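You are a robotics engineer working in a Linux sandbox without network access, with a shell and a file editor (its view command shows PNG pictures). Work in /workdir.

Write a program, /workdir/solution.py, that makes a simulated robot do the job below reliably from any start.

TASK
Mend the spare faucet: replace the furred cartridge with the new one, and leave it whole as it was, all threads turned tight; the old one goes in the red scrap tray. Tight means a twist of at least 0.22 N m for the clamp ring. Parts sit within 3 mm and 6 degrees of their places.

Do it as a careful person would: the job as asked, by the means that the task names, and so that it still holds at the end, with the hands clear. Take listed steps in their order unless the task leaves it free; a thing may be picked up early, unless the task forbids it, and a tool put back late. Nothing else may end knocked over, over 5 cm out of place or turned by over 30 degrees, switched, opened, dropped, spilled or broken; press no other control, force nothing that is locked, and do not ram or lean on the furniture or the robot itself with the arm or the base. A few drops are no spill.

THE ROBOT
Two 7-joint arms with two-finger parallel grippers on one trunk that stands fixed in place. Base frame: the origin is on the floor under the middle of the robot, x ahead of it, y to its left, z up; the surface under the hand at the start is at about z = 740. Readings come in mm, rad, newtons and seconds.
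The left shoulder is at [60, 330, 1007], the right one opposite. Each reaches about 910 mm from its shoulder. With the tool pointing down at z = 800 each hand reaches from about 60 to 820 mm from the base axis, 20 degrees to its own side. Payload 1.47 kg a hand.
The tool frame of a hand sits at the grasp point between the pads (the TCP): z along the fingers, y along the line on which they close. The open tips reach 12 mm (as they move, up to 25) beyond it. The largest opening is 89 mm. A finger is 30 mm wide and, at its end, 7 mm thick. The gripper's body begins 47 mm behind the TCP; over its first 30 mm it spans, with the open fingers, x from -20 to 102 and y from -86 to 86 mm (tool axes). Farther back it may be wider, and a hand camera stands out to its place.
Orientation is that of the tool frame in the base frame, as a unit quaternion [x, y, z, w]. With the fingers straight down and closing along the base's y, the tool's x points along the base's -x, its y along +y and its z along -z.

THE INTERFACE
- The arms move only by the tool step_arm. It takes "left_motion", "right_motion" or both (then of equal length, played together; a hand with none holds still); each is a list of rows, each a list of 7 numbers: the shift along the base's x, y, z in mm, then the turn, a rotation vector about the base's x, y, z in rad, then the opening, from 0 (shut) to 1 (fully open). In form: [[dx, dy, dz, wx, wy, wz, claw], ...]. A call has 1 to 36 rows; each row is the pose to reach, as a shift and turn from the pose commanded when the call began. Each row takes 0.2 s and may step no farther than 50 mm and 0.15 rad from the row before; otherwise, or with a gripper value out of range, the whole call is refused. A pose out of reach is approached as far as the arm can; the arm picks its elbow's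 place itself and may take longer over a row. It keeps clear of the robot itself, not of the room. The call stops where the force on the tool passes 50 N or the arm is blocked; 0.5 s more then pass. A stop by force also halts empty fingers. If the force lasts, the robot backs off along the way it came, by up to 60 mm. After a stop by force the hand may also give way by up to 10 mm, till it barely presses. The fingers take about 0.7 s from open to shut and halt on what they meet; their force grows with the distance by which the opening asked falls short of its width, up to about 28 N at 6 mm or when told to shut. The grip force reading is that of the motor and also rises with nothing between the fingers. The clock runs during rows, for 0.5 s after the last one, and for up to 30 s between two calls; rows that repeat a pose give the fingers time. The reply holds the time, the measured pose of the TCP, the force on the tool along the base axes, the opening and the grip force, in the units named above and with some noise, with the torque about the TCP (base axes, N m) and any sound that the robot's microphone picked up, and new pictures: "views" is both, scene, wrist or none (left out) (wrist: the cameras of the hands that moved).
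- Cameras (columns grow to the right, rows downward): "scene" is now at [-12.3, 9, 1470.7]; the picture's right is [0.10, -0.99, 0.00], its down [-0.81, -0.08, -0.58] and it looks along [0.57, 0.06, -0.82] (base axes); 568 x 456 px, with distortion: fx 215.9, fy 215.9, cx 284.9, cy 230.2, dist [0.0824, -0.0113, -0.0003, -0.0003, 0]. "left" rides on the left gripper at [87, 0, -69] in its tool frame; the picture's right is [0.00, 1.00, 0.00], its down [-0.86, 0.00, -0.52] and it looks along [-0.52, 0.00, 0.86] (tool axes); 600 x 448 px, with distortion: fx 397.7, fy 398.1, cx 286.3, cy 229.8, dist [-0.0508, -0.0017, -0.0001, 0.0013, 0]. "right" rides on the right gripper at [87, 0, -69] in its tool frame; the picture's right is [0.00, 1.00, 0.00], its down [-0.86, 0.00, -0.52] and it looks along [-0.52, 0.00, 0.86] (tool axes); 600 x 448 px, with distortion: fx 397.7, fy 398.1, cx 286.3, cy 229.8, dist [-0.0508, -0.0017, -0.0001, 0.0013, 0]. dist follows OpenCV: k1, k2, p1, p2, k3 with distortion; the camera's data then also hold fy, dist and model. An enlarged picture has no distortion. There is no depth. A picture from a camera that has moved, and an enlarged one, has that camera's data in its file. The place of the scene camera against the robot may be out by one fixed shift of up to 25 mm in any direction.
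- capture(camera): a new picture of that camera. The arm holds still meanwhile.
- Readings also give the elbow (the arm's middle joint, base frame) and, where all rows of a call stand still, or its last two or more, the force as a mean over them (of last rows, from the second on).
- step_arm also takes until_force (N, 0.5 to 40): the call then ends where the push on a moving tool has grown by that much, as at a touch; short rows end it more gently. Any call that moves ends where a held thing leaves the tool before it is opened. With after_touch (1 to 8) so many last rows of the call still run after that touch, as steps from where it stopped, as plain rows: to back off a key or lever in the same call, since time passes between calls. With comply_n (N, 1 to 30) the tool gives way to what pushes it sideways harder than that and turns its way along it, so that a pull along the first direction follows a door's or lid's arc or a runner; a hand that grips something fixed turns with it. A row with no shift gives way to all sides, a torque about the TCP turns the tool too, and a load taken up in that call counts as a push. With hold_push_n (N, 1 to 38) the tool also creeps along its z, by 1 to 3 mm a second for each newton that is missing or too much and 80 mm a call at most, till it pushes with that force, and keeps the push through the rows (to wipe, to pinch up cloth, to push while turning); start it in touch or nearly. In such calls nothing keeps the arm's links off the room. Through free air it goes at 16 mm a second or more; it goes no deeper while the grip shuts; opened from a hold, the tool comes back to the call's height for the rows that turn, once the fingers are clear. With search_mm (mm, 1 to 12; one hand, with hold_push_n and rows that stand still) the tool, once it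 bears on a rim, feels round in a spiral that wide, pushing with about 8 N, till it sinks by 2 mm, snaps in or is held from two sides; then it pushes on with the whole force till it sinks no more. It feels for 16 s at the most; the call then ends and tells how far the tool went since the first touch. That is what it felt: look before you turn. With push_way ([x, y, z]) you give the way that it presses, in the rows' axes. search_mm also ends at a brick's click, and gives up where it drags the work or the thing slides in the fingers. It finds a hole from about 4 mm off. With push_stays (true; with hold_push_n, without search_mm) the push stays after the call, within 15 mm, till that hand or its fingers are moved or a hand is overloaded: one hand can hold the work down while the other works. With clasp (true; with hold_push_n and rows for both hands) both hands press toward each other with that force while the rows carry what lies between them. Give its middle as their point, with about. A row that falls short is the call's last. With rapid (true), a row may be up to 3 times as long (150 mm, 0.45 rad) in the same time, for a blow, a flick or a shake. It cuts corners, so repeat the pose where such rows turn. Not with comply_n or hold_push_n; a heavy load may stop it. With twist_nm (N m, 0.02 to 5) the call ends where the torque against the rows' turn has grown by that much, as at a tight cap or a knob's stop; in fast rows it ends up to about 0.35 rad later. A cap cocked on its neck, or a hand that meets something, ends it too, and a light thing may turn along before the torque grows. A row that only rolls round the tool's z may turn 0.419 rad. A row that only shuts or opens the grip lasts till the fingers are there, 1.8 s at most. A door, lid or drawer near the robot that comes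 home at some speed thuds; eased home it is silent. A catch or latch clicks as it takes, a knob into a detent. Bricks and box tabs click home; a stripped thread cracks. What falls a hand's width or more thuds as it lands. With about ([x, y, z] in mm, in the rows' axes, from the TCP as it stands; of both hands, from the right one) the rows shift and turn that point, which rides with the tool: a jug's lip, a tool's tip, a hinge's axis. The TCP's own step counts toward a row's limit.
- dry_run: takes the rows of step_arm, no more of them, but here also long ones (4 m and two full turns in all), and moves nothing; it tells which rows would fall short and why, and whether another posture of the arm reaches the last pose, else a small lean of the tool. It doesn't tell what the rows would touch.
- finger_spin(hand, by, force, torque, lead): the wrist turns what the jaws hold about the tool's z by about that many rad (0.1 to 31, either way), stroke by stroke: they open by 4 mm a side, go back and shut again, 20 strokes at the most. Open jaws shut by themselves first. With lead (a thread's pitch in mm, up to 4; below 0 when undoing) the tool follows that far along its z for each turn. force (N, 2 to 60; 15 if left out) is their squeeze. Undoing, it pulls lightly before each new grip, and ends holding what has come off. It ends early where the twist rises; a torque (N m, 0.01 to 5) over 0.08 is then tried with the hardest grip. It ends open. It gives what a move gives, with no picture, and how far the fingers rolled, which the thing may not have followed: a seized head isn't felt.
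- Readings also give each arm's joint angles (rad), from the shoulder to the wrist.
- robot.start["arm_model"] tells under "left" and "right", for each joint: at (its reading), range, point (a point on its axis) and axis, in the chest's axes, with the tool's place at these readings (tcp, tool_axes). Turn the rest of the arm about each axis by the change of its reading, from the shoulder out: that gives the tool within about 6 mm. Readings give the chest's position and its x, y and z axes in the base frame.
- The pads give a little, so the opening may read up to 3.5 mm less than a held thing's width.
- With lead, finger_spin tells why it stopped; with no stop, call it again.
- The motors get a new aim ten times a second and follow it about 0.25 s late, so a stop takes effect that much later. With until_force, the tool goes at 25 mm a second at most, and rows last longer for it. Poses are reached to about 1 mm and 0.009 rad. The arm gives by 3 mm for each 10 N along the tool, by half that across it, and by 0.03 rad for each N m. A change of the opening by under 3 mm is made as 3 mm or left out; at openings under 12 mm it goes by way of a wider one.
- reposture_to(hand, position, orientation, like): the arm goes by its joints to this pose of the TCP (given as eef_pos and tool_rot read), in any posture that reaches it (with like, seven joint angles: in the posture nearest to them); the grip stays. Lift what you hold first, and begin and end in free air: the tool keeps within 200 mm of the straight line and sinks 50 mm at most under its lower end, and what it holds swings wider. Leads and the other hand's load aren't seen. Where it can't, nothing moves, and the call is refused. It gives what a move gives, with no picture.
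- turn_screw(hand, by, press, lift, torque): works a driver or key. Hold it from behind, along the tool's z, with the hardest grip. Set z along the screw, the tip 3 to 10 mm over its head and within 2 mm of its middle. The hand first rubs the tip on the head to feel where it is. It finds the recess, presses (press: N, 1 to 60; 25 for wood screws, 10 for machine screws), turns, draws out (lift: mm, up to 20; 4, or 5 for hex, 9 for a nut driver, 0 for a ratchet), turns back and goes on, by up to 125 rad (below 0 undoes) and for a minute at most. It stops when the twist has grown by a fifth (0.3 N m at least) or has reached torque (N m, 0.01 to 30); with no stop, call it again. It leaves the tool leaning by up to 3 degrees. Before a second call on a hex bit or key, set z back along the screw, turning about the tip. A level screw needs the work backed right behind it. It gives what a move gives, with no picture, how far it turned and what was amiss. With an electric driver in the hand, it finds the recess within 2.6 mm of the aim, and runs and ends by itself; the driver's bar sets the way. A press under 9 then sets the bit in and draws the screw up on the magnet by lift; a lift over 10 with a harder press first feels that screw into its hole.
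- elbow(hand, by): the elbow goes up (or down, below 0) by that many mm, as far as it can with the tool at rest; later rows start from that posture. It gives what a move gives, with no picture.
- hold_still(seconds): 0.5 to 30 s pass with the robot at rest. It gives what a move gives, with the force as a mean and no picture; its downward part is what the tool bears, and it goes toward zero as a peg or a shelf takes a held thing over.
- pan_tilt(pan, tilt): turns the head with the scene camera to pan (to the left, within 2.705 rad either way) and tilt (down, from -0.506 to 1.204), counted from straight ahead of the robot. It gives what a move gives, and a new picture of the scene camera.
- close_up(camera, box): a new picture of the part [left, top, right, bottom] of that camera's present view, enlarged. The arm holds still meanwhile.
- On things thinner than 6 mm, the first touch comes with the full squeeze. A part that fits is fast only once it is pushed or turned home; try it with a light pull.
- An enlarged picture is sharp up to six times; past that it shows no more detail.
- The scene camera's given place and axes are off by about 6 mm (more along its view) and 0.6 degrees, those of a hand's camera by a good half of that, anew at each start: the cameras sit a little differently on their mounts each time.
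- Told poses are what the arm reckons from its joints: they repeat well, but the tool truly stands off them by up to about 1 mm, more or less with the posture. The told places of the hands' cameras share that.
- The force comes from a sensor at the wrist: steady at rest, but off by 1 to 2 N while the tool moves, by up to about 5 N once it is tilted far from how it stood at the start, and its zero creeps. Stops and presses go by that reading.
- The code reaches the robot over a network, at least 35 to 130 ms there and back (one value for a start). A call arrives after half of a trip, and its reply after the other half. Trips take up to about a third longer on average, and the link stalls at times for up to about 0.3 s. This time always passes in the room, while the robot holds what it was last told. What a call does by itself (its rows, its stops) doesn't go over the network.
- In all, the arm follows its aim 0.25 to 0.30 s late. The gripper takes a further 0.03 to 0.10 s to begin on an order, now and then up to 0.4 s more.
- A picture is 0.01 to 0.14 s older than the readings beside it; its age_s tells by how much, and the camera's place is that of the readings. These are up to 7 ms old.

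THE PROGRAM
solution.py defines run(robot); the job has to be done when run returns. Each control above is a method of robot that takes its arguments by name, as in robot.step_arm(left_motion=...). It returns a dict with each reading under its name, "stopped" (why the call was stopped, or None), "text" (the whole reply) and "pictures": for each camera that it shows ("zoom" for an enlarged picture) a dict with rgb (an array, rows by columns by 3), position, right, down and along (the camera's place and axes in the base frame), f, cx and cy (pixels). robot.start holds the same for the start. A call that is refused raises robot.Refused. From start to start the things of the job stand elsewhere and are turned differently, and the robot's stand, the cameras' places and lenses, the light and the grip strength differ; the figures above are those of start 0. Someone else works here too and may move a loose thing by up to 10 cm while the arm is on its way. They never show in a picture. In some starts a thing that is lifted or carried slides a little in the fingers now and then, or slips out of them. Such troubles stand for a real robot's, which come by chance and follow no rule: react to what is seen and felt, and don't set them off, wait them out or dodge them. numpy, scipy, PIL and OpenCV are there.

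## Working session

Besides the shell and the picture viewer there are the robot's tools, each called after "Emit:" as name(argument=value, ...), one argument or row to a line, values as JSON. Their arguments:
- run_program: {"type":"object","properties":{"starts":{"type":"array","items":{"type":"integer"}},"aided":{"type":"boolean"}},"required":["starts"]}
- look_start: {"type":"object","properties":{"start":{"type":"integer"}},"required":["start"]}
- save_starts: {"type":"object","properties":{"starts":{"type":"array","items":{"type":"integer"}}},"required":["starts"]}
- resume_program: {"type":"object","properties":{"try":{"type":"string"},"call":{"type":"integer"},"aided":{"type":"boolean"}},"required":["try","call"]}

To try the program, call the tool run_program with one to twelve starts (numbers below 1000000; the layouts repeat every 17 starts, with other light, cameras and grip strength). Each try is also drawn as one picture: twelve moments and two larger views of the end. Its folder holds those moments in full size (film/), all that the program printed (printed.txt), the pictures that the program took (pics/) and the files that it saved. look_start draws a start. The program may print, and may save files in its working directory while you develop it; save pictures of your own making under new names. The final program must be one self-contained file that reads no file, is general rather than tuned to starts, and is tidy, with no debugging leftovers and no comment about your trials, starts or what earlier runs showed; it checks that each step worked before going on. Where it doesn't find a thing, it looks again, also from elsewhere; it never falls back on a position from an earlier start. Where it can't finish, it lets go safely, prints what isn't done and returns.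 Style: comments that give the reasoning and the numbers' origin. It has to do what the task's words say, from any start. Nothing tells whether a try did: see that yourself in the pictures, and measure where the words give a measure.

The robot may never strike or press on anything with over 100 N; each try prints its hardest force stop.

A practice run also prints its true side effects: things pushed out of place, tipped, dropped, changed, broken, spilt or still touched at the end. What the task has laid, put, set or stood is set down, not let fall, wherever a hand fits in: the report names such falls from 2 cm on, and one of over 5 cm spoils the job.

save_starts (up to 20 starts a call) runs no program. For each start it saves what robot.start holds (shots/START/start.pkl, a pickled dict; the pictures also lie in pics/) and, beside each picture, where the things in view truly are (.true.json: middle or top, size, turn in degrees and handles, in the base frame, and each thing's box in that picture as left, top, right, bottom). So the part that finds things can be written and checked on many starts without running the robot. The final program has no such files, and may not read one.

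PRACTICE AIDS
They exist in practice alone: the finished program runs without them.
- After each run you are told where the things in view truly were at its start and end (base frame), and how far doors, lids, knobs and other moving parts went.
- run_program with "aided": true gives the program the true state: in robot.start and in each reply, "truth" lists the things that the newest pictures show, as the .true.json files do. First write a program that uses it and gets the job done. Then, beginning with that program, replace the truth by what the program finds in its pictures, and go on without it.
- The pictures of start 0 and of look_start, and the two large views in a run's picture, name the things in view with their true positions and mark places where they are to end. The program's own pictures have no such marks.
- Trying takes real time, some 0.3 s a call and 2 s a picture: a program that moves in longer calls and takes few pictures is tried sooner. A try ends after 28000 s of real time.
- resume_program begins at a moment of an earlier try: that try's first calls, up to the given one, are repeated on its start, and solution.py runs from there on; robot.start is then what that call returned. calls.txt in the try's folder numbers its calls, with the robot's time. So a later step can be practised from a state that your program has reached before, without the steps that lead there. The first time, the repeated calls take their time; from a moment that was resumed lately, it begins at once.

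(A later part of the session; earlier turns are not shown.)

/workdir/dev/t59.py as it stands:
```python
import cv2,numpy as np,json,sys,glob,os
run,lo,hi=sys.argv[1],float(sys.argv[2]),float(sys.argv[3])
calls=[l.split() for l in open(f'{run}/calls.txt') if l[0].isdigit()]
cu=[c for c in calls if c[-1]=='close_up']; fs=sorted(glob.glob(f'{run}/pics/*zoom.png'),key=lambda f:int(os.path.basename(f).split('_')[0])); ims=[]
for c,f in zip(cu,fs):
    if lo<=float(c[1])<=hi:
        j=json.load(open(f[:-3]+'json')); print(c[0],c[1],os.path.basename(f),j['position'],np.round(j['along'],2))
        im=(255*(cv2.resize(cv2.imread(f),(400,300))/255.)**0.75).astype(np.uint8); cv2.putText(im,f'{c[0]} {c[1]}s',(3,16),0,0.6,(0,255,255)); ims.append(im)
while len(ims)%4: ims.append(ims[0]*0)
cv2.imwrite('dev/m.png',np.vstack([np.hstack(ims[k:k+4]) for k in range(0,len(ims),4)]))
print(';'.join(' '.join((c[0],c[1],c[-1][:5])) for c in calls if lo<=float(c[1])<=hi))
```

```bash
cd /workdir && cp /tmp/solution_final_f.py solution.py; tail -25 runs/066_start96309/log.txt | cut -c1-200; echo; grep -n -v '^\[[0-9]*\]     ' runs/066_start96311/log.txt | sed -n '30,110p' | cut -c1-210
```

```text
    ~~~~~~~~~^^^^^^^^^^^^
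  File "solution.py", line 1143, in find
    raise Setback(f"the {thing.name} is nowhere to be seen")
<run_path>.Setback: the lever is nowhere to be seen

During handling of the above exception, another exception occurred:

Traceback (most recent call last):
  File "solution.py", line 1694, in run
    (globals().get('experiment') or _run)(robot)
    ~~~~~~~~~~~~~~~~~~~~~~~~~~~~~~~~~~~~~^^^^^^^
  File "solution.py", line 1602, in run
    while steps and repair.insist(steps[0][1]):
                    ~~~~~~~~~~~~~^^^^^^^^^^^^^
  File "solution.py", line 1713, in _ins
    r = _insist(self, step); _STEP[0] += 1
  File "solution.py", line 1382, in insist
    print("Setback:", setback)
    ~~~~~^^^^^^^^^^^^^^^^^^^^^
  File "solution.py", line 1722, in print
    if 'nowhere' in _SAME[-1] or _SAME[-3:] == [_SAME[-1]] * 3 and 'INJ' not in _SAME[-1] and 'room' not in _SAME[-1]: raise KeyError('dev stop')
                                                                                                                       ^^^^^^^^^^^^^^^^^^^^^^^^^^
KeyError: 'dev stop'

[433] END cpu 295.475895506

33:[272] search faucet at [ 636.6 -111.4] 1 True err [20.4 72.2 -3.5] tilt 0.0/5 yaw -178.5 0.35/960 0.35/960 cpu 4.0
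34:[278] confirm faucet True [ 600.3 -222.3  740.5] err [19.3 71.5 -7.5] tilt 0.0/5 yaw -177.9 q [ 0.3  0.3 -0.2] 0.38/660 cpu 0.4
35:[280] search dome cover at [ 598.3 -489.3] 1 True err [1.6 1.5 1. ] tilt 180.0/180 0.79/376 0.79/376 cpu 5.1
36:[289] confirm dome cover True [ 676.8 -619.9  771.5] err [0.8 0.1 1. ] tilt 180.0/180 q [-0.3  0.9 -0.3] 0.84/410 cpu 0.2
37:[300] grip right dome cover at [ 676.7 -619.   771.6] hd -165 lean 0 w 54.3 spare 22 cpu 0.3
38:[301] lift dome cover [ 677.  -619.7  791.8] cpu 0.0
39:[307] measure dome cover  True tcp-in-part [ 1.1 -0.2  0.2] lean 179.2 err [ 0.5 -0.6  0.7] tilt 179.3/179 0.71/378 cpu 0.4
40:[315] set_down right at [ 599.1 -529.6  801.4] cpu 0.5
41:[323] confirm faucet True [ 600.5 -221.8  740.5] err [19.4 72.  -7.5] tilt 0.0/5 yaw -177.8 q [ 0.4  0.3 -0.2] 0.37/649 0.36/649 cpu 0.8
42:[325] confirm clamp ring True [ 600.4 -221.2  836.2] err [0.4 0.8 1.2] tilt 0.0/5 q [ 0.4  0.3 -0.2] 0.54/161 0.54/163 cpu 0.3
43:[333] grip right clamp ring at [ 600.3 -220.5  861.2] hd -90 lean 0 w 46.0 spare 22 cpu 0.2
44:[388] unscrew [ 599.6 -221.2  873.8] cpu 0.1
45:[390] lift clamp ring [ 599.7 -221.5  893.4] cpu 0.0
46:[400] measure clamp ring  True tcp-in-part [-0.6  0.  25. ] lean 3.9 err [0.1 0.2 1.1] tilt 3.5/4 0.61/250 cpu 0.3
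47:[410] set_down right at [629.3  19.5 796.2] cpu 0.4
48:[424] confirm faucet False   q [ 0.6  0.3 -0.4] 0.32/723!c0.44 0.28/888!c0.31 cpu 0.8
49:[430] search faucet at [ 609.4 -188. ] 1 True err [  0.   -0.1 -15.9] tilt 0.0/5 yaw -1.1 0.36/1080 0.36/1080 cpu 3.4
50:[443] confirm faucet True [ 601.1 -222.6  740.5] err [-0.7  3.1 -7.5] tilt 0.0/5 yaw -1.8 q [ 0.6  0.3 -0.5] 0.30/877!c0.35 0.33/748 0.34/696 cpu 1.1
51:[450] confirm furred cartridge True [ 601.3 -223.3  810.9] err [ 0.4 -0.2 -0.2] tilt 4.5/5 q [ 0.3  0.3 -0.1] 0.72/249 0.71/246 cpu 0.3
52:[455] grip right furred cartridge at [ 601.4 -220.3  873.7] hd -90 lean 0 w 24.9 spare 22 cpu 0.3
53:[457] lift furred cartridge [ 601.3 -219.8  893.9] cpu 0.0
54:[460] *** Setback: INJECTED drop of the furred cartridge at [ 602.1 -220.6  924.6]
55:[487] confirm faucet False   q [ 0.7  0.4 -0.6] 0.29/729!c0.32 0.38/536 0.33/543!c0.32 cpu 0.9
56:[494] search faucet at [ 589.8 -255.6] 1 True err [  0.9  -2.6 -10.5] tilt 0.0/5 yaw 0.1 0.44/843 0.44/843 cpu 3.0
57:[505] confirm faucet False   q [ 0.8  0.4 -0.7] 0.32/724!c0.34 0.33/564!c0.29 cpu 0.6
58:[507] search faucet at [ 589.8 -255.6] -1 True err [ 0.7 -4.7 -0. ] tilt 0.0/5 yaw 0.6 0.43/780 0.43/780 cpu 2.8
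59:[522] confirm faucet False   q [ 0.9  0.4 -0.8] 0.33/679 0.30/725!c0.30 0.31/554!c0.34 cpu 0.9
60:[542] search faucet at [678. 200.] 1 False  cpu 2.3
61:[548] search faucet at [678. 200.] 2 False  cpu 2.2
62:[557] search faucet at [ 998. -192.] 1 False  cpu 2.2
63:[563] search faucet at [ 998. -192.] 2 False  cpu 2.4
64:[568] search faucet at [ 894. -184.] 1 False  cpu 2.2
65:[574] search faucet at [ 894. -184.] 2 False  cpu 2.2
66:[577] search faucet at [ 600. -200.] 2 True err [ 1.4 -2.8 -4.8] tilt 0.0/5 yaw 0.2 0.40/853 0.40/853 cpu 2.6
67:[583] confirm faucet True [ 601.1 -227.9  740.5] err [ 1.7 -2.9 -7.5] tilt 0.0/5 yaw 2.1 q [ 0.3  0.3 -0.2] 0.37/722 cpu 0.3
68:[585] search furred cartridge at [ 602.1 -220.4] 1 True err [ 0.4 -0.  -0.3] tilt 4.3/5 0.65/256 0.65/256 cpu 6.3
69:[592] confirm furred cartridge True [ 601.1 -223.2  811.1] err [ 0.2 -0.1 -0. ] tilt 4.5/5 q [ 0.3  0.3 -0.2] 0.71/241 cpu 0.2
70:[598] grip right furred cartridge at [ 601.4 -220.2  874.3] hd -90 lean 0 w 24.3 spare 22 cpu 0.3
71:[600] lift furred cartridge [ 601.2 -219.6  893.8] cpu 0.0
72:[602] injection caught it again
73:[605]    STOP stopped in row 4 (right hand): the held thing left the tool; the commanded pose is now the measured one
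74:[605] SLIP furred cartridge from [ 601.4 -218.6  925.5] to [ 595.7 -141.3  924.8] planned [-11.2 146.7  -0.5] call began 3.9 s after lift, lasted 1.4 stopped in row 4 (right hand): the held thing left the to
75:[605] *** Setback: the furred cartridge slipped out of the fingers
76:[633] confirm faucet False   q [ 0.8  0.4 -0.7] 0.11/719!c0.29 0.11/523!c0.00 cpu 0.6
77:[640] search faucet at [ 592.7 -261.9] 1 True err [ 0.4  3.1 -2.9] tilt 0.0/4 yaw 0.6 0.46/694 0.46/694 cpu 2.8
78:[644] confirm faucet True [ 613.1 -201.2  740.5] err [-0.   2.9 -5.5] tilt 0.0/4 yaw -0.5 q [ 0.5  0.4 -0.3] 0.34/730 cpu 0.3
79:[647] search furred cartridge at [ 595.5 -140.1] 1 True err [0.8 0.7 0.4] tilt 4.2/4 0.67/255 0.67/255 cpu 6.1
80:[654] confirm furred cartridge True [ 613.9 -204.1  809.8] err [ 0.9 -1.2  0.7] tilt 4.3/4 q [ 0.5  0.4 -0.3] 0.71/243 cpu 0.2
81:[660] grip right furred cartridge at [ 613.9 -201.4  873.1] hd -60 lean 0 w 25.3 spare 22 cpu 0.3
82:[662] lift furred cartridge [ 613.7 -201.   893. ] cpu 0.0
83:[671] measure furred cartridge  True tcp-in-part [ 3.5  1.2 63.3] lean 4.4 err [ 0.7 -0.3  0.2] tilt 0.8/1 0.63/218 cpu 0.3
84:[678] set_down right at [569.5 -54.4 833.5] cpu 0.4
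85:[690] confirm scrap tray True [680.6 251.5 740.5] err [-1.4  2.5  0.5] yaw -0.4 q [ 0.5  0.7 -0.5] 0.84/326 cpu 0.2
86:[695] confirm furred cartridge True [569.2 -50.6 738.3] err [-0.6 -0.1 -1.7] tilt 0.7/0 q [ 0.9  0.7 -0.4] 0.74/297 cpu 0.2
87:[696] confirm furred cartridge True [569.6 -50.3 738.7] err [-0.2  0.3 -1.3] tilt 0.7/0 q [ 0.9  0.7 -0.4] 0.73/295 cpu 0.2
88:[702] grip left furred cartridge at [569.5 -50.7 801.7] hd 90 lean 0 w 24.9 spare 22 cpu 0.2
89:[703] lift furred cartridge [569.9 -50.1 821.9] cpu 0.0
90:[709] measure furred cartridge  True tcp-in-part [-1.3 -0.8 62.9] lean 0.9 err [ 0.3 -0.  -1.3] tilt 0.6/1 0.69/220 cpu 0.3
91:[719] set_down left at [680.1 253.5 836.1] cpu 0.4
92:[723] confirm scrap tray True [680.8 250.7 740.5] err [-1.2  1.7  0.5] yaw -0.1 q [ 0.4  0.7 -0.4] 0.89/326 cpu 0.2
93:[724] confirm furred cartridge True [680.7 251.8 742.4] err [-0.3 -0.3 -1.6] tilt 0.0/0 q [ 0.4  0.7 -0.4] 0.62/298 cpu 0.2
94:[744] confirm new cartridge False   q [ 0.7  0.8 -1. ] 0.11/297!c0.00 0.12/297!c0.00 cpu 0.5
95:[753] confirm faucet True [ 613.2 -201.9  740.5] err [-0.4  2.1 -5.5] tilt 0.0/4 yaw -1.3 q [ 0.7  0.4 -0.6] 0.37/731 cpu 0.3
96:[756] search new cartridge at [ 677.1 -337.8] 1 False  cpu 5.4
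97:[767] search new cartridge at [ 677.1 -337.8] -1 False  0.21/200!c0.00 0.29/268!c0.00 cpu 9.2
98:[794] search new cartridge at [ 750. -350.] -1 False  cpu 3.1
99:[799] search new cartridge at [ 600. -350.] -1 False  0.49/159!c0.00 0.49/159!c0.00 0.33/132!c0.00 cpu 9.6
100:[811] search new cartridge at [ 750. -200.] -1 False  0.28/275!c0.00 0.31/327!c0.00 cpu 8.8
101:[822] search new cartridge at [ 600. -200.] -1 False  0.34/280!c0.00 0.34/280!c0.00 cpu 9.5
102:[834] search new cartridge at [ 750. -500.] -1 False  cpu 3.0
103:[838] search new cartridge at [ 600. -500.] -1 False  cpu 3.0
104:[843] search new cartridge at [ 450. -350.] -1 False  cpu 3.0
105:[848] search new cartridge at [ 450. -200.] -1 False  cpu 3.1
106:[853] search new cartridge at [ 450. -500.] -1 False  cpu 2.9
107:[860] search new cartridge at [600. -50.] -1 False  0.53/31!c0.00 0.53/31!c0.00 cpu 8.8
108:[874] search new cartridge at [ 600. -650.] -1 False  cpu 3.1
109:[881] search new cartridge at [450. -50.] -1 False  cpu 3.0
110:[881] *** Setback: the new cartridge is nowhere to be seen
111:[881] EXC Traceback (most recent call last):
112:  File "solution.py", line 1379, in insist
113:    step()
```

View /workdir/runs/066_start96311/film.png

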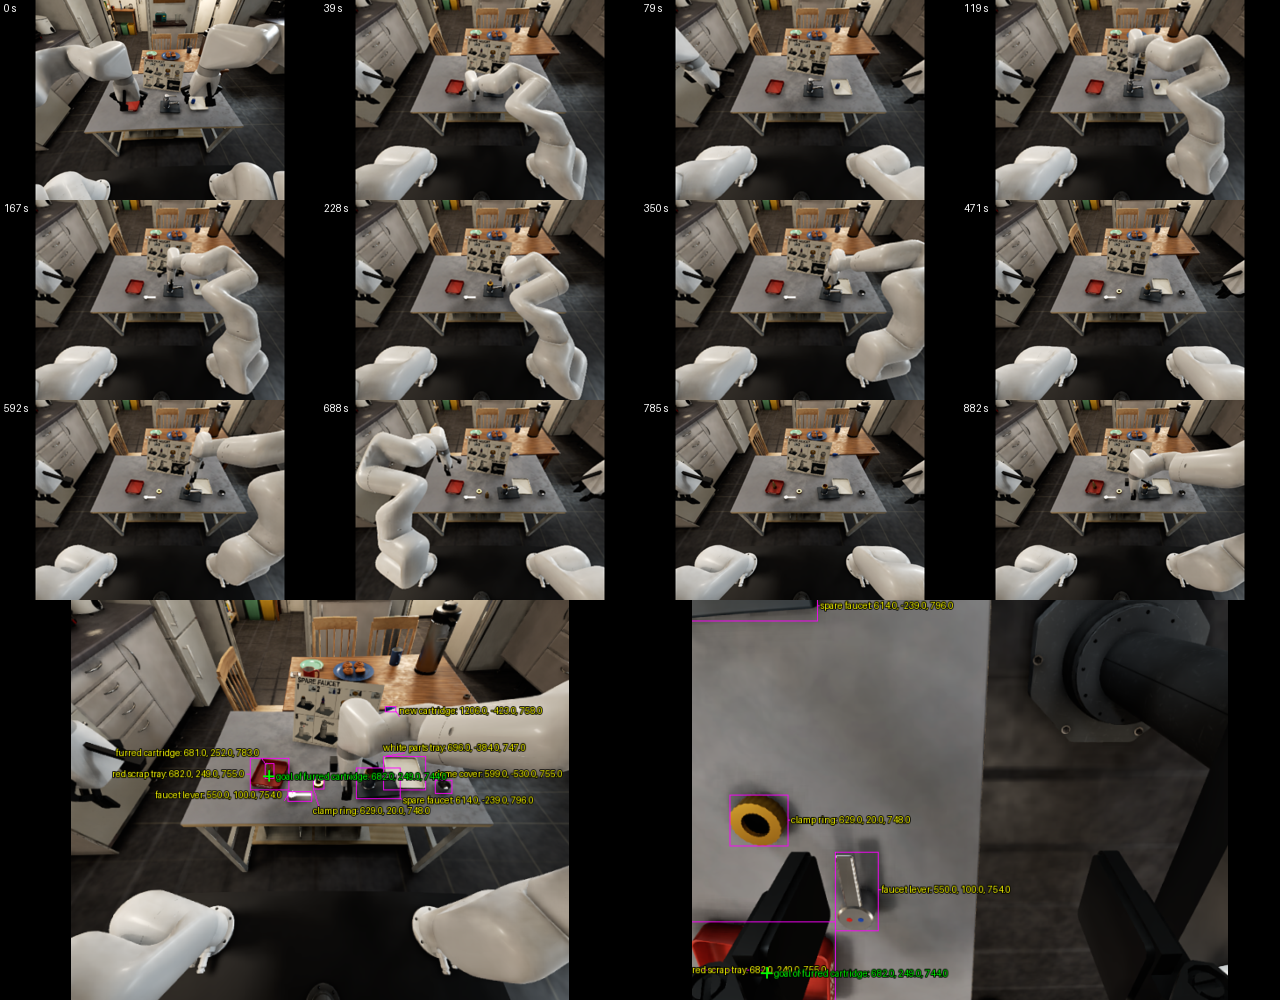

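View /workdir/runs/066_start96309/film.png

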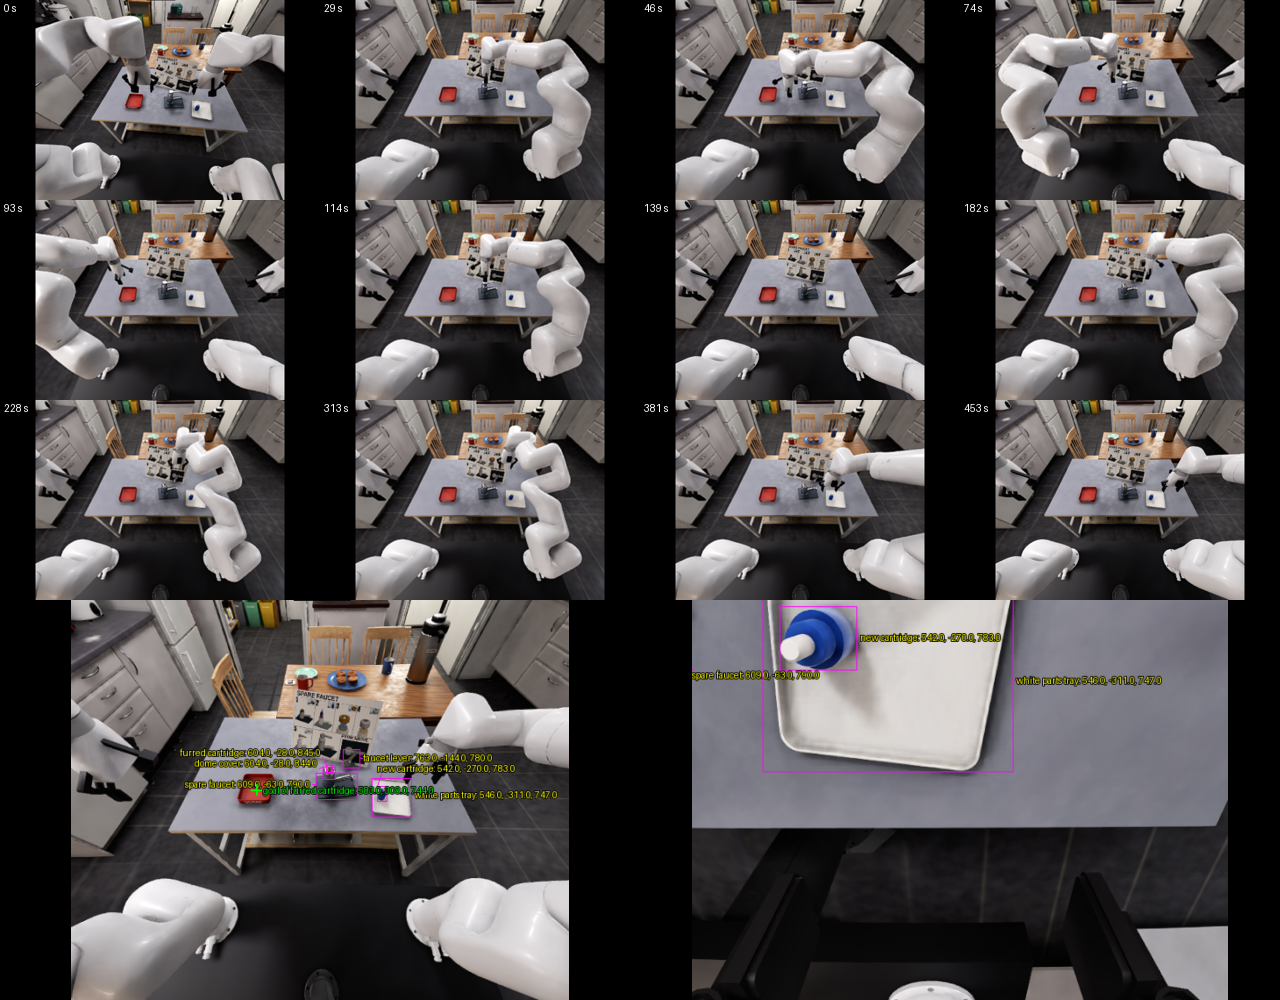

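```bash
cd /workdir && sed -n '12,40p' runs/066_start96311/log.txt | cut -c1-220; awk '$2>160 && $2<275' runs/066_start96311/calls.txt | tr '\n' ';'; python3 dev/t59.py 066_start96311 165 275
```

```text
[119] confirm faucet True [639.8 -76.7 740.5] err [0.5 0.3 0.5] tilt 0.0/0 yaw 0.1 q [ 0.6  0.6 -0.4] 0.69/861 cpu 0.6
[121] confirm lever True [639.6 -76.9 864.2] err [0.4 0.1 0.2] tilt 0.0/0 yaw 0.2 q [ 0.6  0.5 -0.4] 0.83/415 cpu 0.8
[128] grip right lever at [639.4 -77.3 890.6] hd -94 lean 0 w 37.6 spare 22 cpu 0.1
[130]     step_arm ['heard: pop']
[130] lift lever [639.6 -77.  910.8] cpu 0.0
[141] measure lever  True tcp-in-part [ 0.2 -0.1 26.8] lean 0.3 err [0.7 0.1 0.2] tilt 0.8/0 yaw 0.6 0.70/287 cpu 1.5
[150] set_down right at [550.1 133.1 797.3] cpu 1.6
[158] confirm faucet True [639.7 -76.8 740.5] err [0.5 0.3 0.5] tilt 0.0/0 yaw 0.3 q [ 0.6  0.6 -0.3] 0.60/744 cpu 0.5
[160] confirm dome cover True [639.9 -76.8 828.6] err [0.9 0.2 0.1] tilt 0.0/0 q [ 0.6  0.6 -0.3] 0.83/170 cpu 0.2
[169] grip right dome cover at [639.7 -76.7 853.1] hd -90 lean 0 w 54.0 spare 22 cpu 0.1
[171]     step_arm ['heard: pop']
[171] lift dome cover [639.9 -76.6 872.7] cpu 0.0
[176]     step_arm ['heard: thud']
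[177] *** Setback: INJECTED drop of the dome cover at [ 636.6 -206.   929. ]
[199] confirm faucet True [639.4 -76.5 740.5] err [-0.4  0.6  0.5] tilt 0.0/0 yaw -0.7 q [ 0.6  0.6 -0.2] 0.56/808 cpu 0.4
[201] search dome cover at [ 636.8 -206.1] 1 True err [0.4 0.4 0.8] tilt 180.0/180 0.83/283 0.83/283 cpu 8.7
[211] confirm dome cover True [ 635.  -201.   783.9] err [0.  0.  0.4] tilt 180.0/180 q [ 0.4  0.5 -0.3] 0.82/236 cpu 0.2
[226] grip right dome cover at [ 635.5 -200.7  783.8] hd -285 lean 0 w 53.2 spare 22 cpu 0.3
[229] lift dome cover [ 634.2 -202.9  802.8] cpu 0.0
[240] *** Setback: INJECTED drop of the dome cover at [ 597.9 -489.5  870.6]
[266] confirm faucet False   q [ 0.8  0.7 -0.6] 0.06/856!c0.00 0.06/679!c0.00 cpu 0.8
[272] search faucet at [ 636.6 -111.4] 1 True err [20.4 72.2 -3.5] tilt 0.0/5 yaw -178.5 0.35/960 0.35/960 cpu 4.0
[278] confirm faucet True [ 600.3 -222.3  740.5] err [19.3 71.5 -7.5] tilt 0.0/5 yaw -177.9 q [ 0.3  0.3 -0.2] 0.38/660 cpu 0.4
[280] search dome cover at [ 598.3 -489.3] 1 True err [1.6 1.5 1. ] tilt 180.0/180 0.79/376 0.79/376 cpu 5.1
[289] confirm dome cover True [ 676.8 -619.9  771.5] err [0.8 0.1 1. ] tilt 180.0/180 q [-0.3  0.9 -0.3] 0.84/410 cpu 0.2
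[300] grip right dome cover at [ 676.7 -619.   771.6] hd -165 lean 0 w 54.3 spare 22 cpu 0.3
[301] lift dome cover [ 677.  -619.7  791.8] cpu 0.0
[307] measure dome cover  True tcp-in-part [ 1.1 -0.2  0.2] lean 179.2 err [ 0.5 -0.6  0.7] tilt 179.3/179 0.71/378 cpu 0.4
[315] set_down right at [ 599.1 -529.6  801.4] cpu 0.5
75 160.1 s step_arm;76 160.2 s close_up;77 161.5 s step_arm;78 163.2 s step_arm;79 167.4 s step_arm;80 169.1 s step_arm;81 171.0 s step_arm;82 173.7 s step_arm;83 175.6 s step_arm;84 177.4 s step_arm;85 180.0 s hold_still;86 181.3 s step_arm;87 184.6 s step_arm;88 188.3 s step_arm;89 189.4 s pan_tilt;90 193.7 s step_arm;91 195.4 s step_arm;92 198.9 s step_arm;93 199.0 s close_up;94 200.8 s step_arm;95 200.9 s close_up;96 207.9 s close_up;97 211.0 s step_arm;98 211.1 s close_up;99 216.3 s step_arm;100 217.9 s step_arm;101 219.0 s step_arm;102 220.3 s step_arm;103 224.1 s step_arm;104 225.8 s step_arm;105 227.7 s step_arm;106 228.7 s step_arm;107 230.9 s step_arm;108 231.7 s step_arm;109 236.6 s step_arm;110 237.6 s step_arm;111 239.5 s step_arm;112 242.1 s hold_still;113 243.3 s step_arm;114 246.4 s step_arm;115 247.3 s step_arm;116 249.6 s step_arm;117 250.7 s pan_tilt;118 254.2 s step_arm;119 255.9 s step_arm;120 259.4 s step_arm;121 259.5 s close_up;122 264.6 s step_arm;123 265.9 s step_arm;124 266.0 s close_up;125 271.0 s step_arm;126 272.3 s step_arm;127 272.4 s close_up;Traceback (most recent call last):
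  File "/workdir/dev/t59.py", line 3, in <module>
    calls=[l.split() for l in open(f'{run}/calls.txt') if l[0].isdigit()]
                              ~~~~^^^^^^^^^^^^^^^^^^^^
FileNotFoundError: [Errno 2] No such file or directory: '066_start96311/calls.txt'
```

View /workdir/dev/m.png

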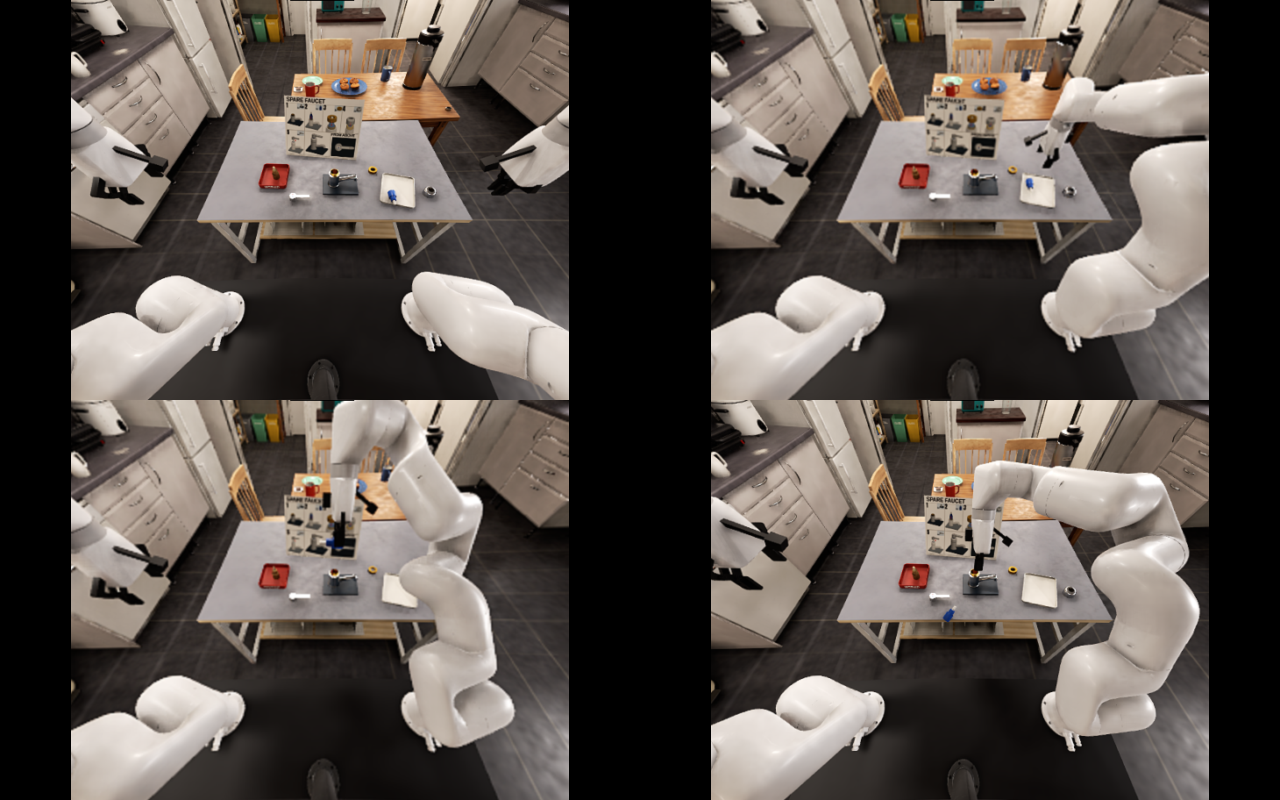

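```bash
cd /workdir && cat dev/t59.py; cat dev/t61.py; python3 dev/t59.py runs/066_start96311 198 275; cp dev/m.png dev/m1.png; python3 dev/t59.py runs/066_start96309 130 330; grep -v '^\[[0-9]*\]     ' runs/066_start96309/log.txt | sed -n '12,36p' | cut -c1-200
```

```text
import cv2,numpy as np,json,sys,glob,os
run,lo,hi=sys.argv[1],float(sys.argv[2]),float(sys.argv[3])
calls=[l.split() for l in open(f'{run}/calls.txt') if l[0].isdigit()]
cu=[c for c in calls if c[-1]=='close_up']; fs=sorted(glob.glob(f'{run}/pics/*zoom.png'),key=lambda f:int(os.path.basename(f).split('_')[0])); ims=[]
for c,f in zip(cu,fs):
    if lo<=float(c[1])<=hi:
        j=json.load(open(f[:-3]+'json')); print(c[0],c[1],os.path.basename(f),j['position'],np.round(j['along'],2))
        im=(255*(cv2.resize(cv2.imread(f),(400,300))/255.)**0.75).astype(np.uint8); cv2.putText(im,f'{c[0]} {c[1]}s',(3,16),0,0.6,(0,255,255)); ims.append(im)
while len(ims)%4: ims.append(ims[0]*0)
cv2.imwrite('dev/m.png',np.vstack([np.hstack(ims[k:k+4]) for k in range(0,len(ims),4)]))
print(';'.join(' '.join((c[0],c[1],c[-1][:5])) for c in calls if lo<=float(c[1])<=hi))
exec(open('/workdir/dev/vt.py').read())
import json
r='/workdir/runs/063_start95205/pics/'
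def pic(f):
    j=json.load(open(f'{r}{f}.json')); j['rgb']=cv2.imread(f'{r}{f}.png')[...,::-1]; return j
j=Repair(_Rb); j.bench.level=740; j.right.doubt=0; mount=j.right.mount
j.faucet.build([j.new,j.ring,j.dome]); j.faucet.pose=Pose((554,-67,740),turn(-93*DEG*Z))
sc=sorted(glob.glob(r+'*scene.png')); print([s[-13:] for s in sc])
for f in (sc[2],sc[3],sc[4]):
    j.bench.link=lambda *a,**k: dict(pictures=dict(scene=pic(f[-13:-4])))
    j.bench.look(j.faucet); P=j.bench.poses_of(LEAFLET,spread(-40,40,2.5)*DEG); j.leaflet.pose=P[0]; print(P[0].p,P[0].yaw/DEG)
true=Pose((717.3,-175,768),turn(87*DEG*Z)@ON_TOP); g=[]
for n in (369,370,375):
    v=View(pic(f'{n}_zoom')); tool=v.camera@mount.inverse; v.hide(tool(finger_cloud(89)))
    for o in (j.faucet,j.leaflet): v.hide(o.pose(o.shape.cloud))
    for name,p in (('true',true),('false',true@Pose(R=turn(-95*DEG*Z)))):
        s=j.sight(v,j.lever,p,8,6); print(n,name,s.pose.p,round(s.pose.yaw/DEG),round(s.pose.tilt/DEG),round(s.quality,2),s.count,round(s.weight,1),j.may_lie(j.right,j.lever,s.pose),'scan',scan(v,LEVER,s.pose,disc(2,1),2).max().round(2))
        g.append(overlay(v,LEVER,s.pose)[...,::-1])
    q=j.swivel(v,j.lever,s); print('  swivel',q.pose.p,round(q.pose.yaw/DEG),q.weight,[fit(v,ARM,e.pose,(X,Y),Z).weight for e in (s,q)])
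cv2.imwrite('dev/m.png',np.vstack([np.hstack(g[k::2]) for k in (0,1)]))
93 199.0 117_zoom.png [640.3, 10.3, 1013.9] [-0.   -0.52 -0.86]
95 200.9 120_zoom.png [635.8, -93.0, 1014.8] [ 0.01 -0.52 -0.86]
96 207.9 121_zoom.png [635.8, -93.0, 1014.7] [ 0.01 -0.52 -0.86]
98 211.1 123_zoom.png [635.0, -114.1, 927.3] [ 0.   -0.51 -0.86]
121 259.5 149_zoom.png [640.0, 10.6, 1015.2] [-0.   -0.52 -0.86]
124 266.0 153_zoom.png [640.2, -164.4, 1014.9] [-0.    0.51 -0.86]
127 272.4 156_zoom.png [637.3, 0.3, 1094.1] [-0.   -0.52 -0.85]
92 198.9 step_;93 199.0 close;94 200.8 step_;95 200.9 close;96 207.9 close;97 211.0 step_;98 211.1 close;99 216.3 step_;100 217.9 step_;101 219.0 step_;102 220.3 step_;103 224.1 step_;104 225.8 step_;105 227.7 step_;106 228.7 step_;107 230.9 step_;108 231.7 step_;109 236.6 step_;110 237.6 step_;111 239.5 step_;112 242.1 hold_;113 243.3 step_;114 246.4 step_;115 247.3 step_;116 249.6 step_;117 250.7 pan_t;118 254.2 step_;119 255.9 step_;120 259.4 step_;121 259.5 close;122 264.6 step_;123 265.9 step_;124 266.0 close;125 271.0 step_;126 272.3 step_;127 272.4 close
75 147.5 095_zoom.png [603.5, 59.7, 1015.0] [-0.   -0.52 -0.85]
77 149.5 097_zoom.png [644.4, -69.2, 1016.2] [ 0.   -0.52 -0.86]
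78 161.4 098_zoom.png [644.3, -68.8, 1016.5] [ 0.   -0.52 -0.86]
81 169.2 102_zoom.png [644.7, -291.3, 1015.6] [ 0.    0.51 -0.86]
82 181.5 103_zoom.png [644.9, -291.1, 1015.5] [ 0.    0.51 -0.86]
83 190.7 105_zoom.png [644.9, -291.1, 1015.5] [ 0.    0.51 -0.86]
88 205.4 111_zoom.png [706.4, -20.0, 1016.3] [-0.   -0.52 -0.86]
89 215.6 112_zoom.png [706.3, -20.0, 1016.3] [-0.   -0.52 -0.86]
91 228.2 116_zoom.png [801.6, -133.7, 1015.2] [-0.52 -0.   -0.86]
92 238.9 117_zoom.png [801.7, -133.3, 1015.3] [-0.52 -0.   -0.86]
94 251.2 120_zoom.png [490.8, 31.1, 1014.9] [-0.   -0.51 -0.86]
96 266.0 123_zoom.png [603.6, -81.1, 1014.7] [-0.52 -0.   -0.85]
97 278.0 124_zoom.png [603.5, -80.8, 1014.8] [-0.52 -0.   -0.85]
98 287.6 125_zoom.png [603.5, -80.8, 1014.8] [-0.52 -0.   -0.85]
99 288.4 127_zoom.png [603.5, -80.8, 1014.8] [-0.52 -0.   -0.85]
101 290.7 129_zoom.png [711.9, -199.2, 1014.9] [-0.52 -0.   -0.86]
103 302.6 131_zoom.png [818.9, -207.6, 1015.2] [-0.51  0.   -0.86]
104 313.3 132_zoom.png [818.9, -207.2, 1016.4] [-0.51  0.   -0.86]
106 324.2 135_zoom.png [711.6, -49.3, 1015.5] [-0.51  0.   -0.86]
67 130.1 hold_;68 131.3 step_;69 134.5 step_;70 137.5 step_;71 138.7 pan_t;72 142.3 step_;73 143.9 step_;74 147.4 step_;75 147.5 close;76 149.4 step_;77 149.5 close;78 161.4 close;79 167.9 step_;80 169.1 step_;81 169.2 close;82 181.5 close;83 190.7 close;84 196.0 step_;85 197.2 step_;86 198.2 pan_t;87 205.4 step_;88 205.4 close;89 215.6 close;90 228.1 step_;91 228.2 close;92 238.9 close;93 251.2 step_;94 251.2 close;95 265.9 step_;96 266.0 close;97 278.0 close;98 287.6 close;99 288.4 close;100 290.6 step_;101 290.7 close;102 302.6 step_;103 302.6 close;104 313.3 close;105 324.1 step_;106 324.2 close
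[114] confirm faucet True [603.5 -27.6 740.3] err [-1.2  0.6  0.3] tilt 0.0/0 yaw 0.1 q [0.3 0.6 0.2] 0.59/916 cpu 0.6
[115] confirm lever True [604.2 -27.9 864.7] err [0.7 0.4 0.7] tilt 0.0/0 yaw 0.8 q [0.3 0.5 0.2] 0.76/420 cpu 0.9
[121] grip right lever at [604.4 -27.8 891.3] hd -82 lean 0 w 37.8 spare 22 cpu 0.1
[123] lift lever [604.6 -28.  911.7] cpu 0.0
[128] *** Setback: INJECTED drop of the lever at [ 641.9 -147.6  930.7]
[147] confirm faucet True [604.  -28.2 740.3] err [-0.6  0.1  0.3] tilt 0.0/0 yaw 0.1 q [0.3 0.6 0.3] 0.56/792 cpu 0.5
[149] search lever at [ 644.6 -180.6] 1 False  0.56/180 0.56/180 cpu 13.7
[169] search lever at [ 644.6 -180.6] -1 False  0.15/312!c0.00 0.23/310!c0.00 0.20/344!c0.00 cpu 22.0
[205] search lever at [ 764.9 -111.7] 1 False  0.20/377!c0.03 0.21/372!c0.00 cpu 19.6
[228] search lever at [ 764.9 -111.7] 2 False  0.30/304!c0.00 0.30/304!c0.00 cpu 19.2
[251] search lever at [490.7 -81.7] 1 False  cpu 11.7
[266] search lever at [490.7 -81.7] 2 False  0.30/322!c0.10 0.36/316!c0.08 0.28/325!c0.09 0.18/308!c0.00 cpu 22.8
[291] search lever at [ 600. -200.] 2 False  cpu 10.5
[303] search lever at [ 750. -200.] 2 False  0.21/308!c0.03 0.21/308!c0.03 cpu 19.7
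[324] search lever at [600. -50.] 2 False  0.31/378!c0.00 0.31/380!c0.00 cpu 21.6
[348] search lever at [ 600. -350.] 2 False  0.14/287!c0.08 0.22/314!c0.11 cpu 20.7
[371] search lever at [ 450. -200.] 2 False  0.31/302!c0.00 0.31/302!c0.00 cpu 19.3
[393] search lever at [ 750. -350.] 2 False  cpu 10.8
[408] search lever at [450. -50.] 2 False  0.25/329!c0.00 0.26/284!c0.00 0.23/296!c0.00 cpu 22.8
[433] search lever at [ 450. -350.] 2 False  0.28/339!c0.00 0.28/339!c0.00 0.16/327!c0.00 cpu 20.8
[433] *** Setback: the lever is nowhere to be seen
[433] EXC Traceback (most recent call last):
  File "solution.py", line 1379, in insist
    step()
    ~~~~^^
```

View /workdir/dev/m1.png

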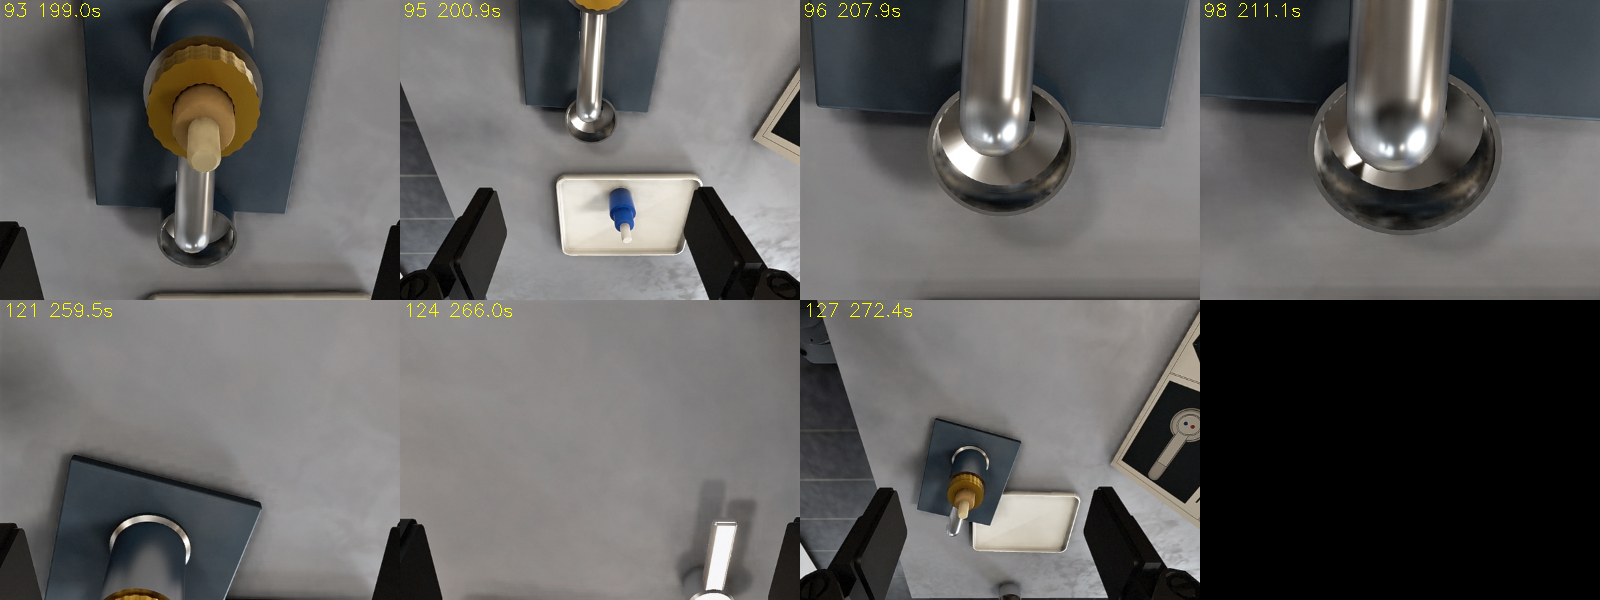

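View /workdir/dev/m.png

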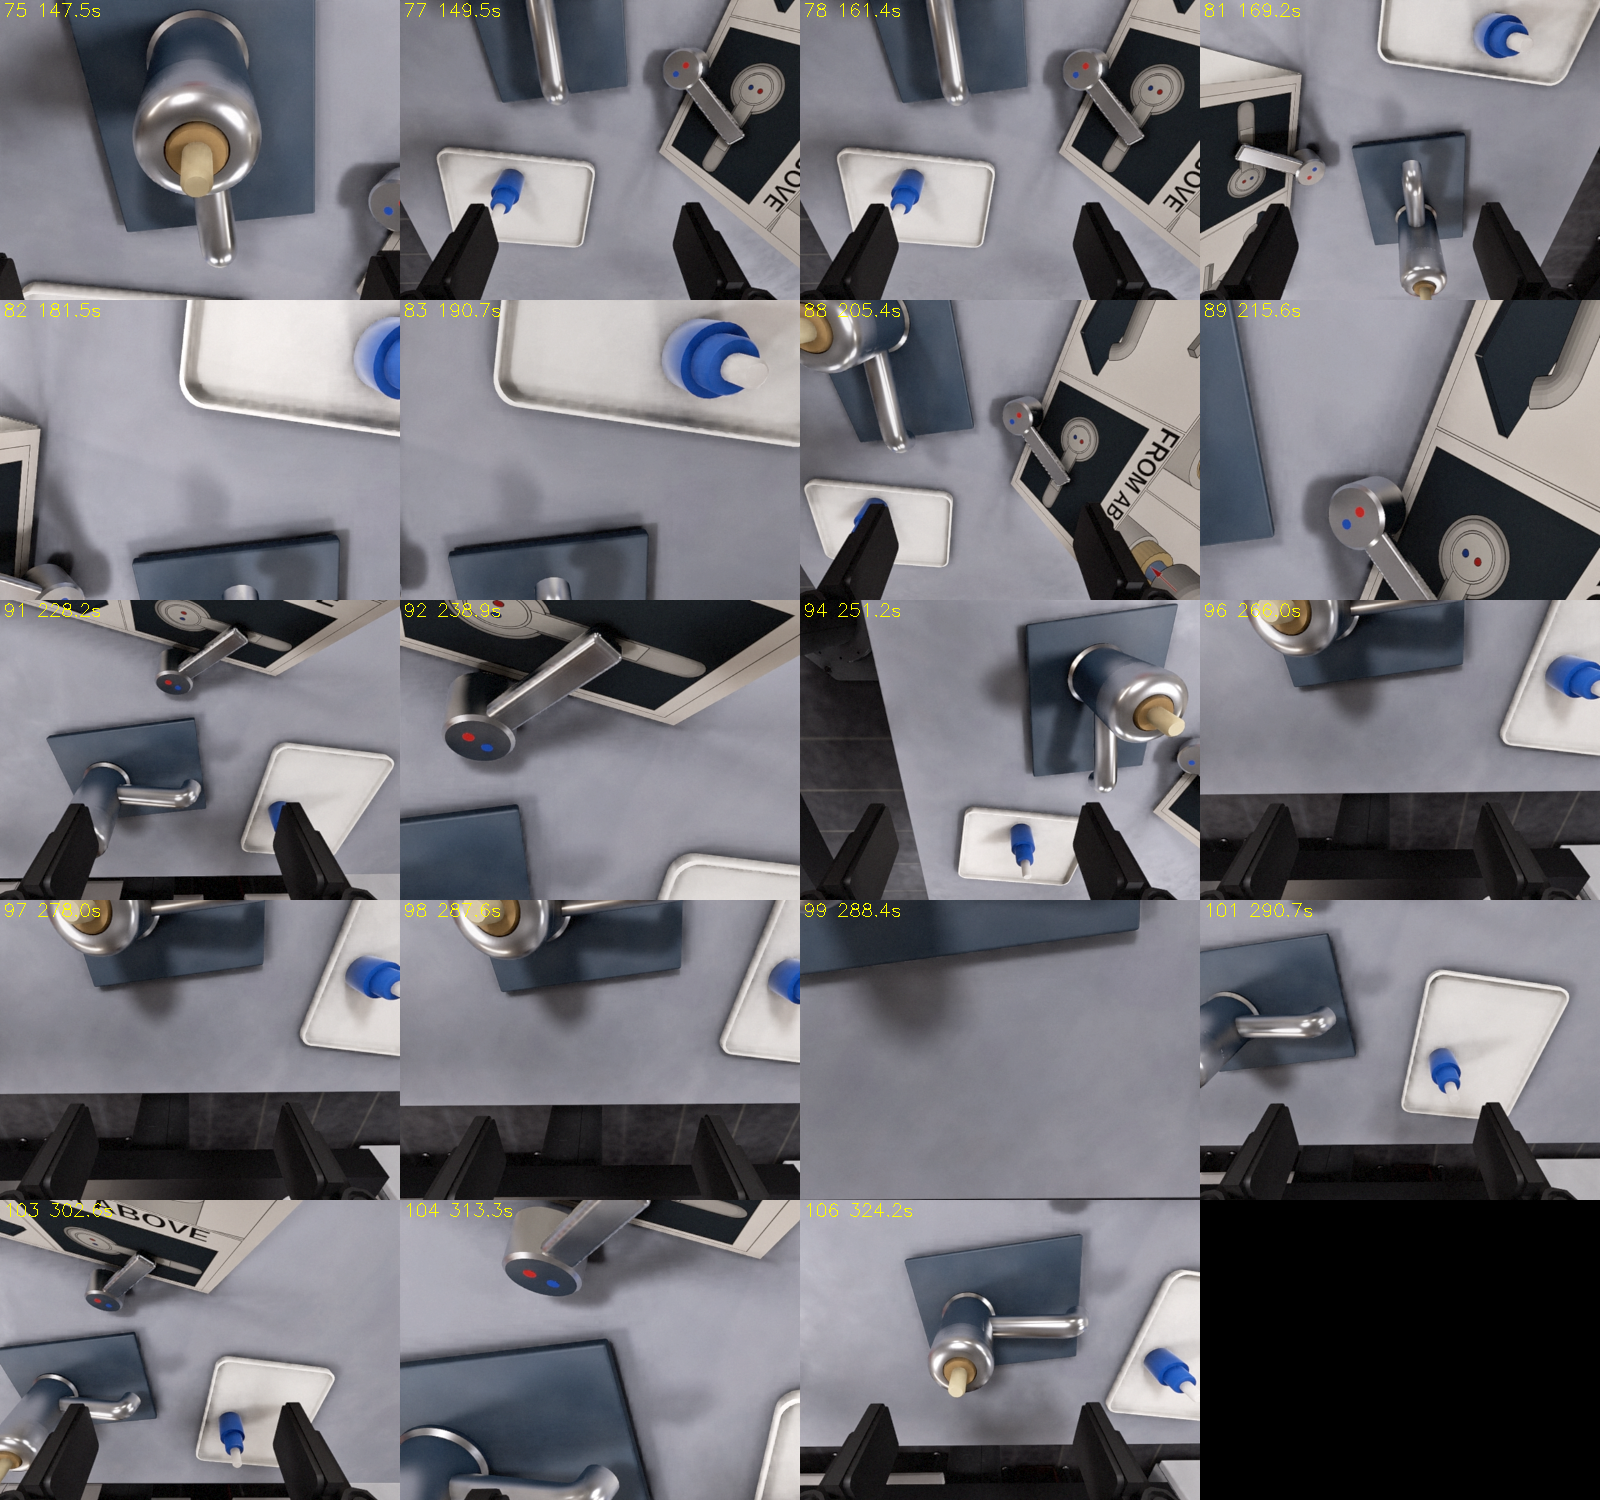

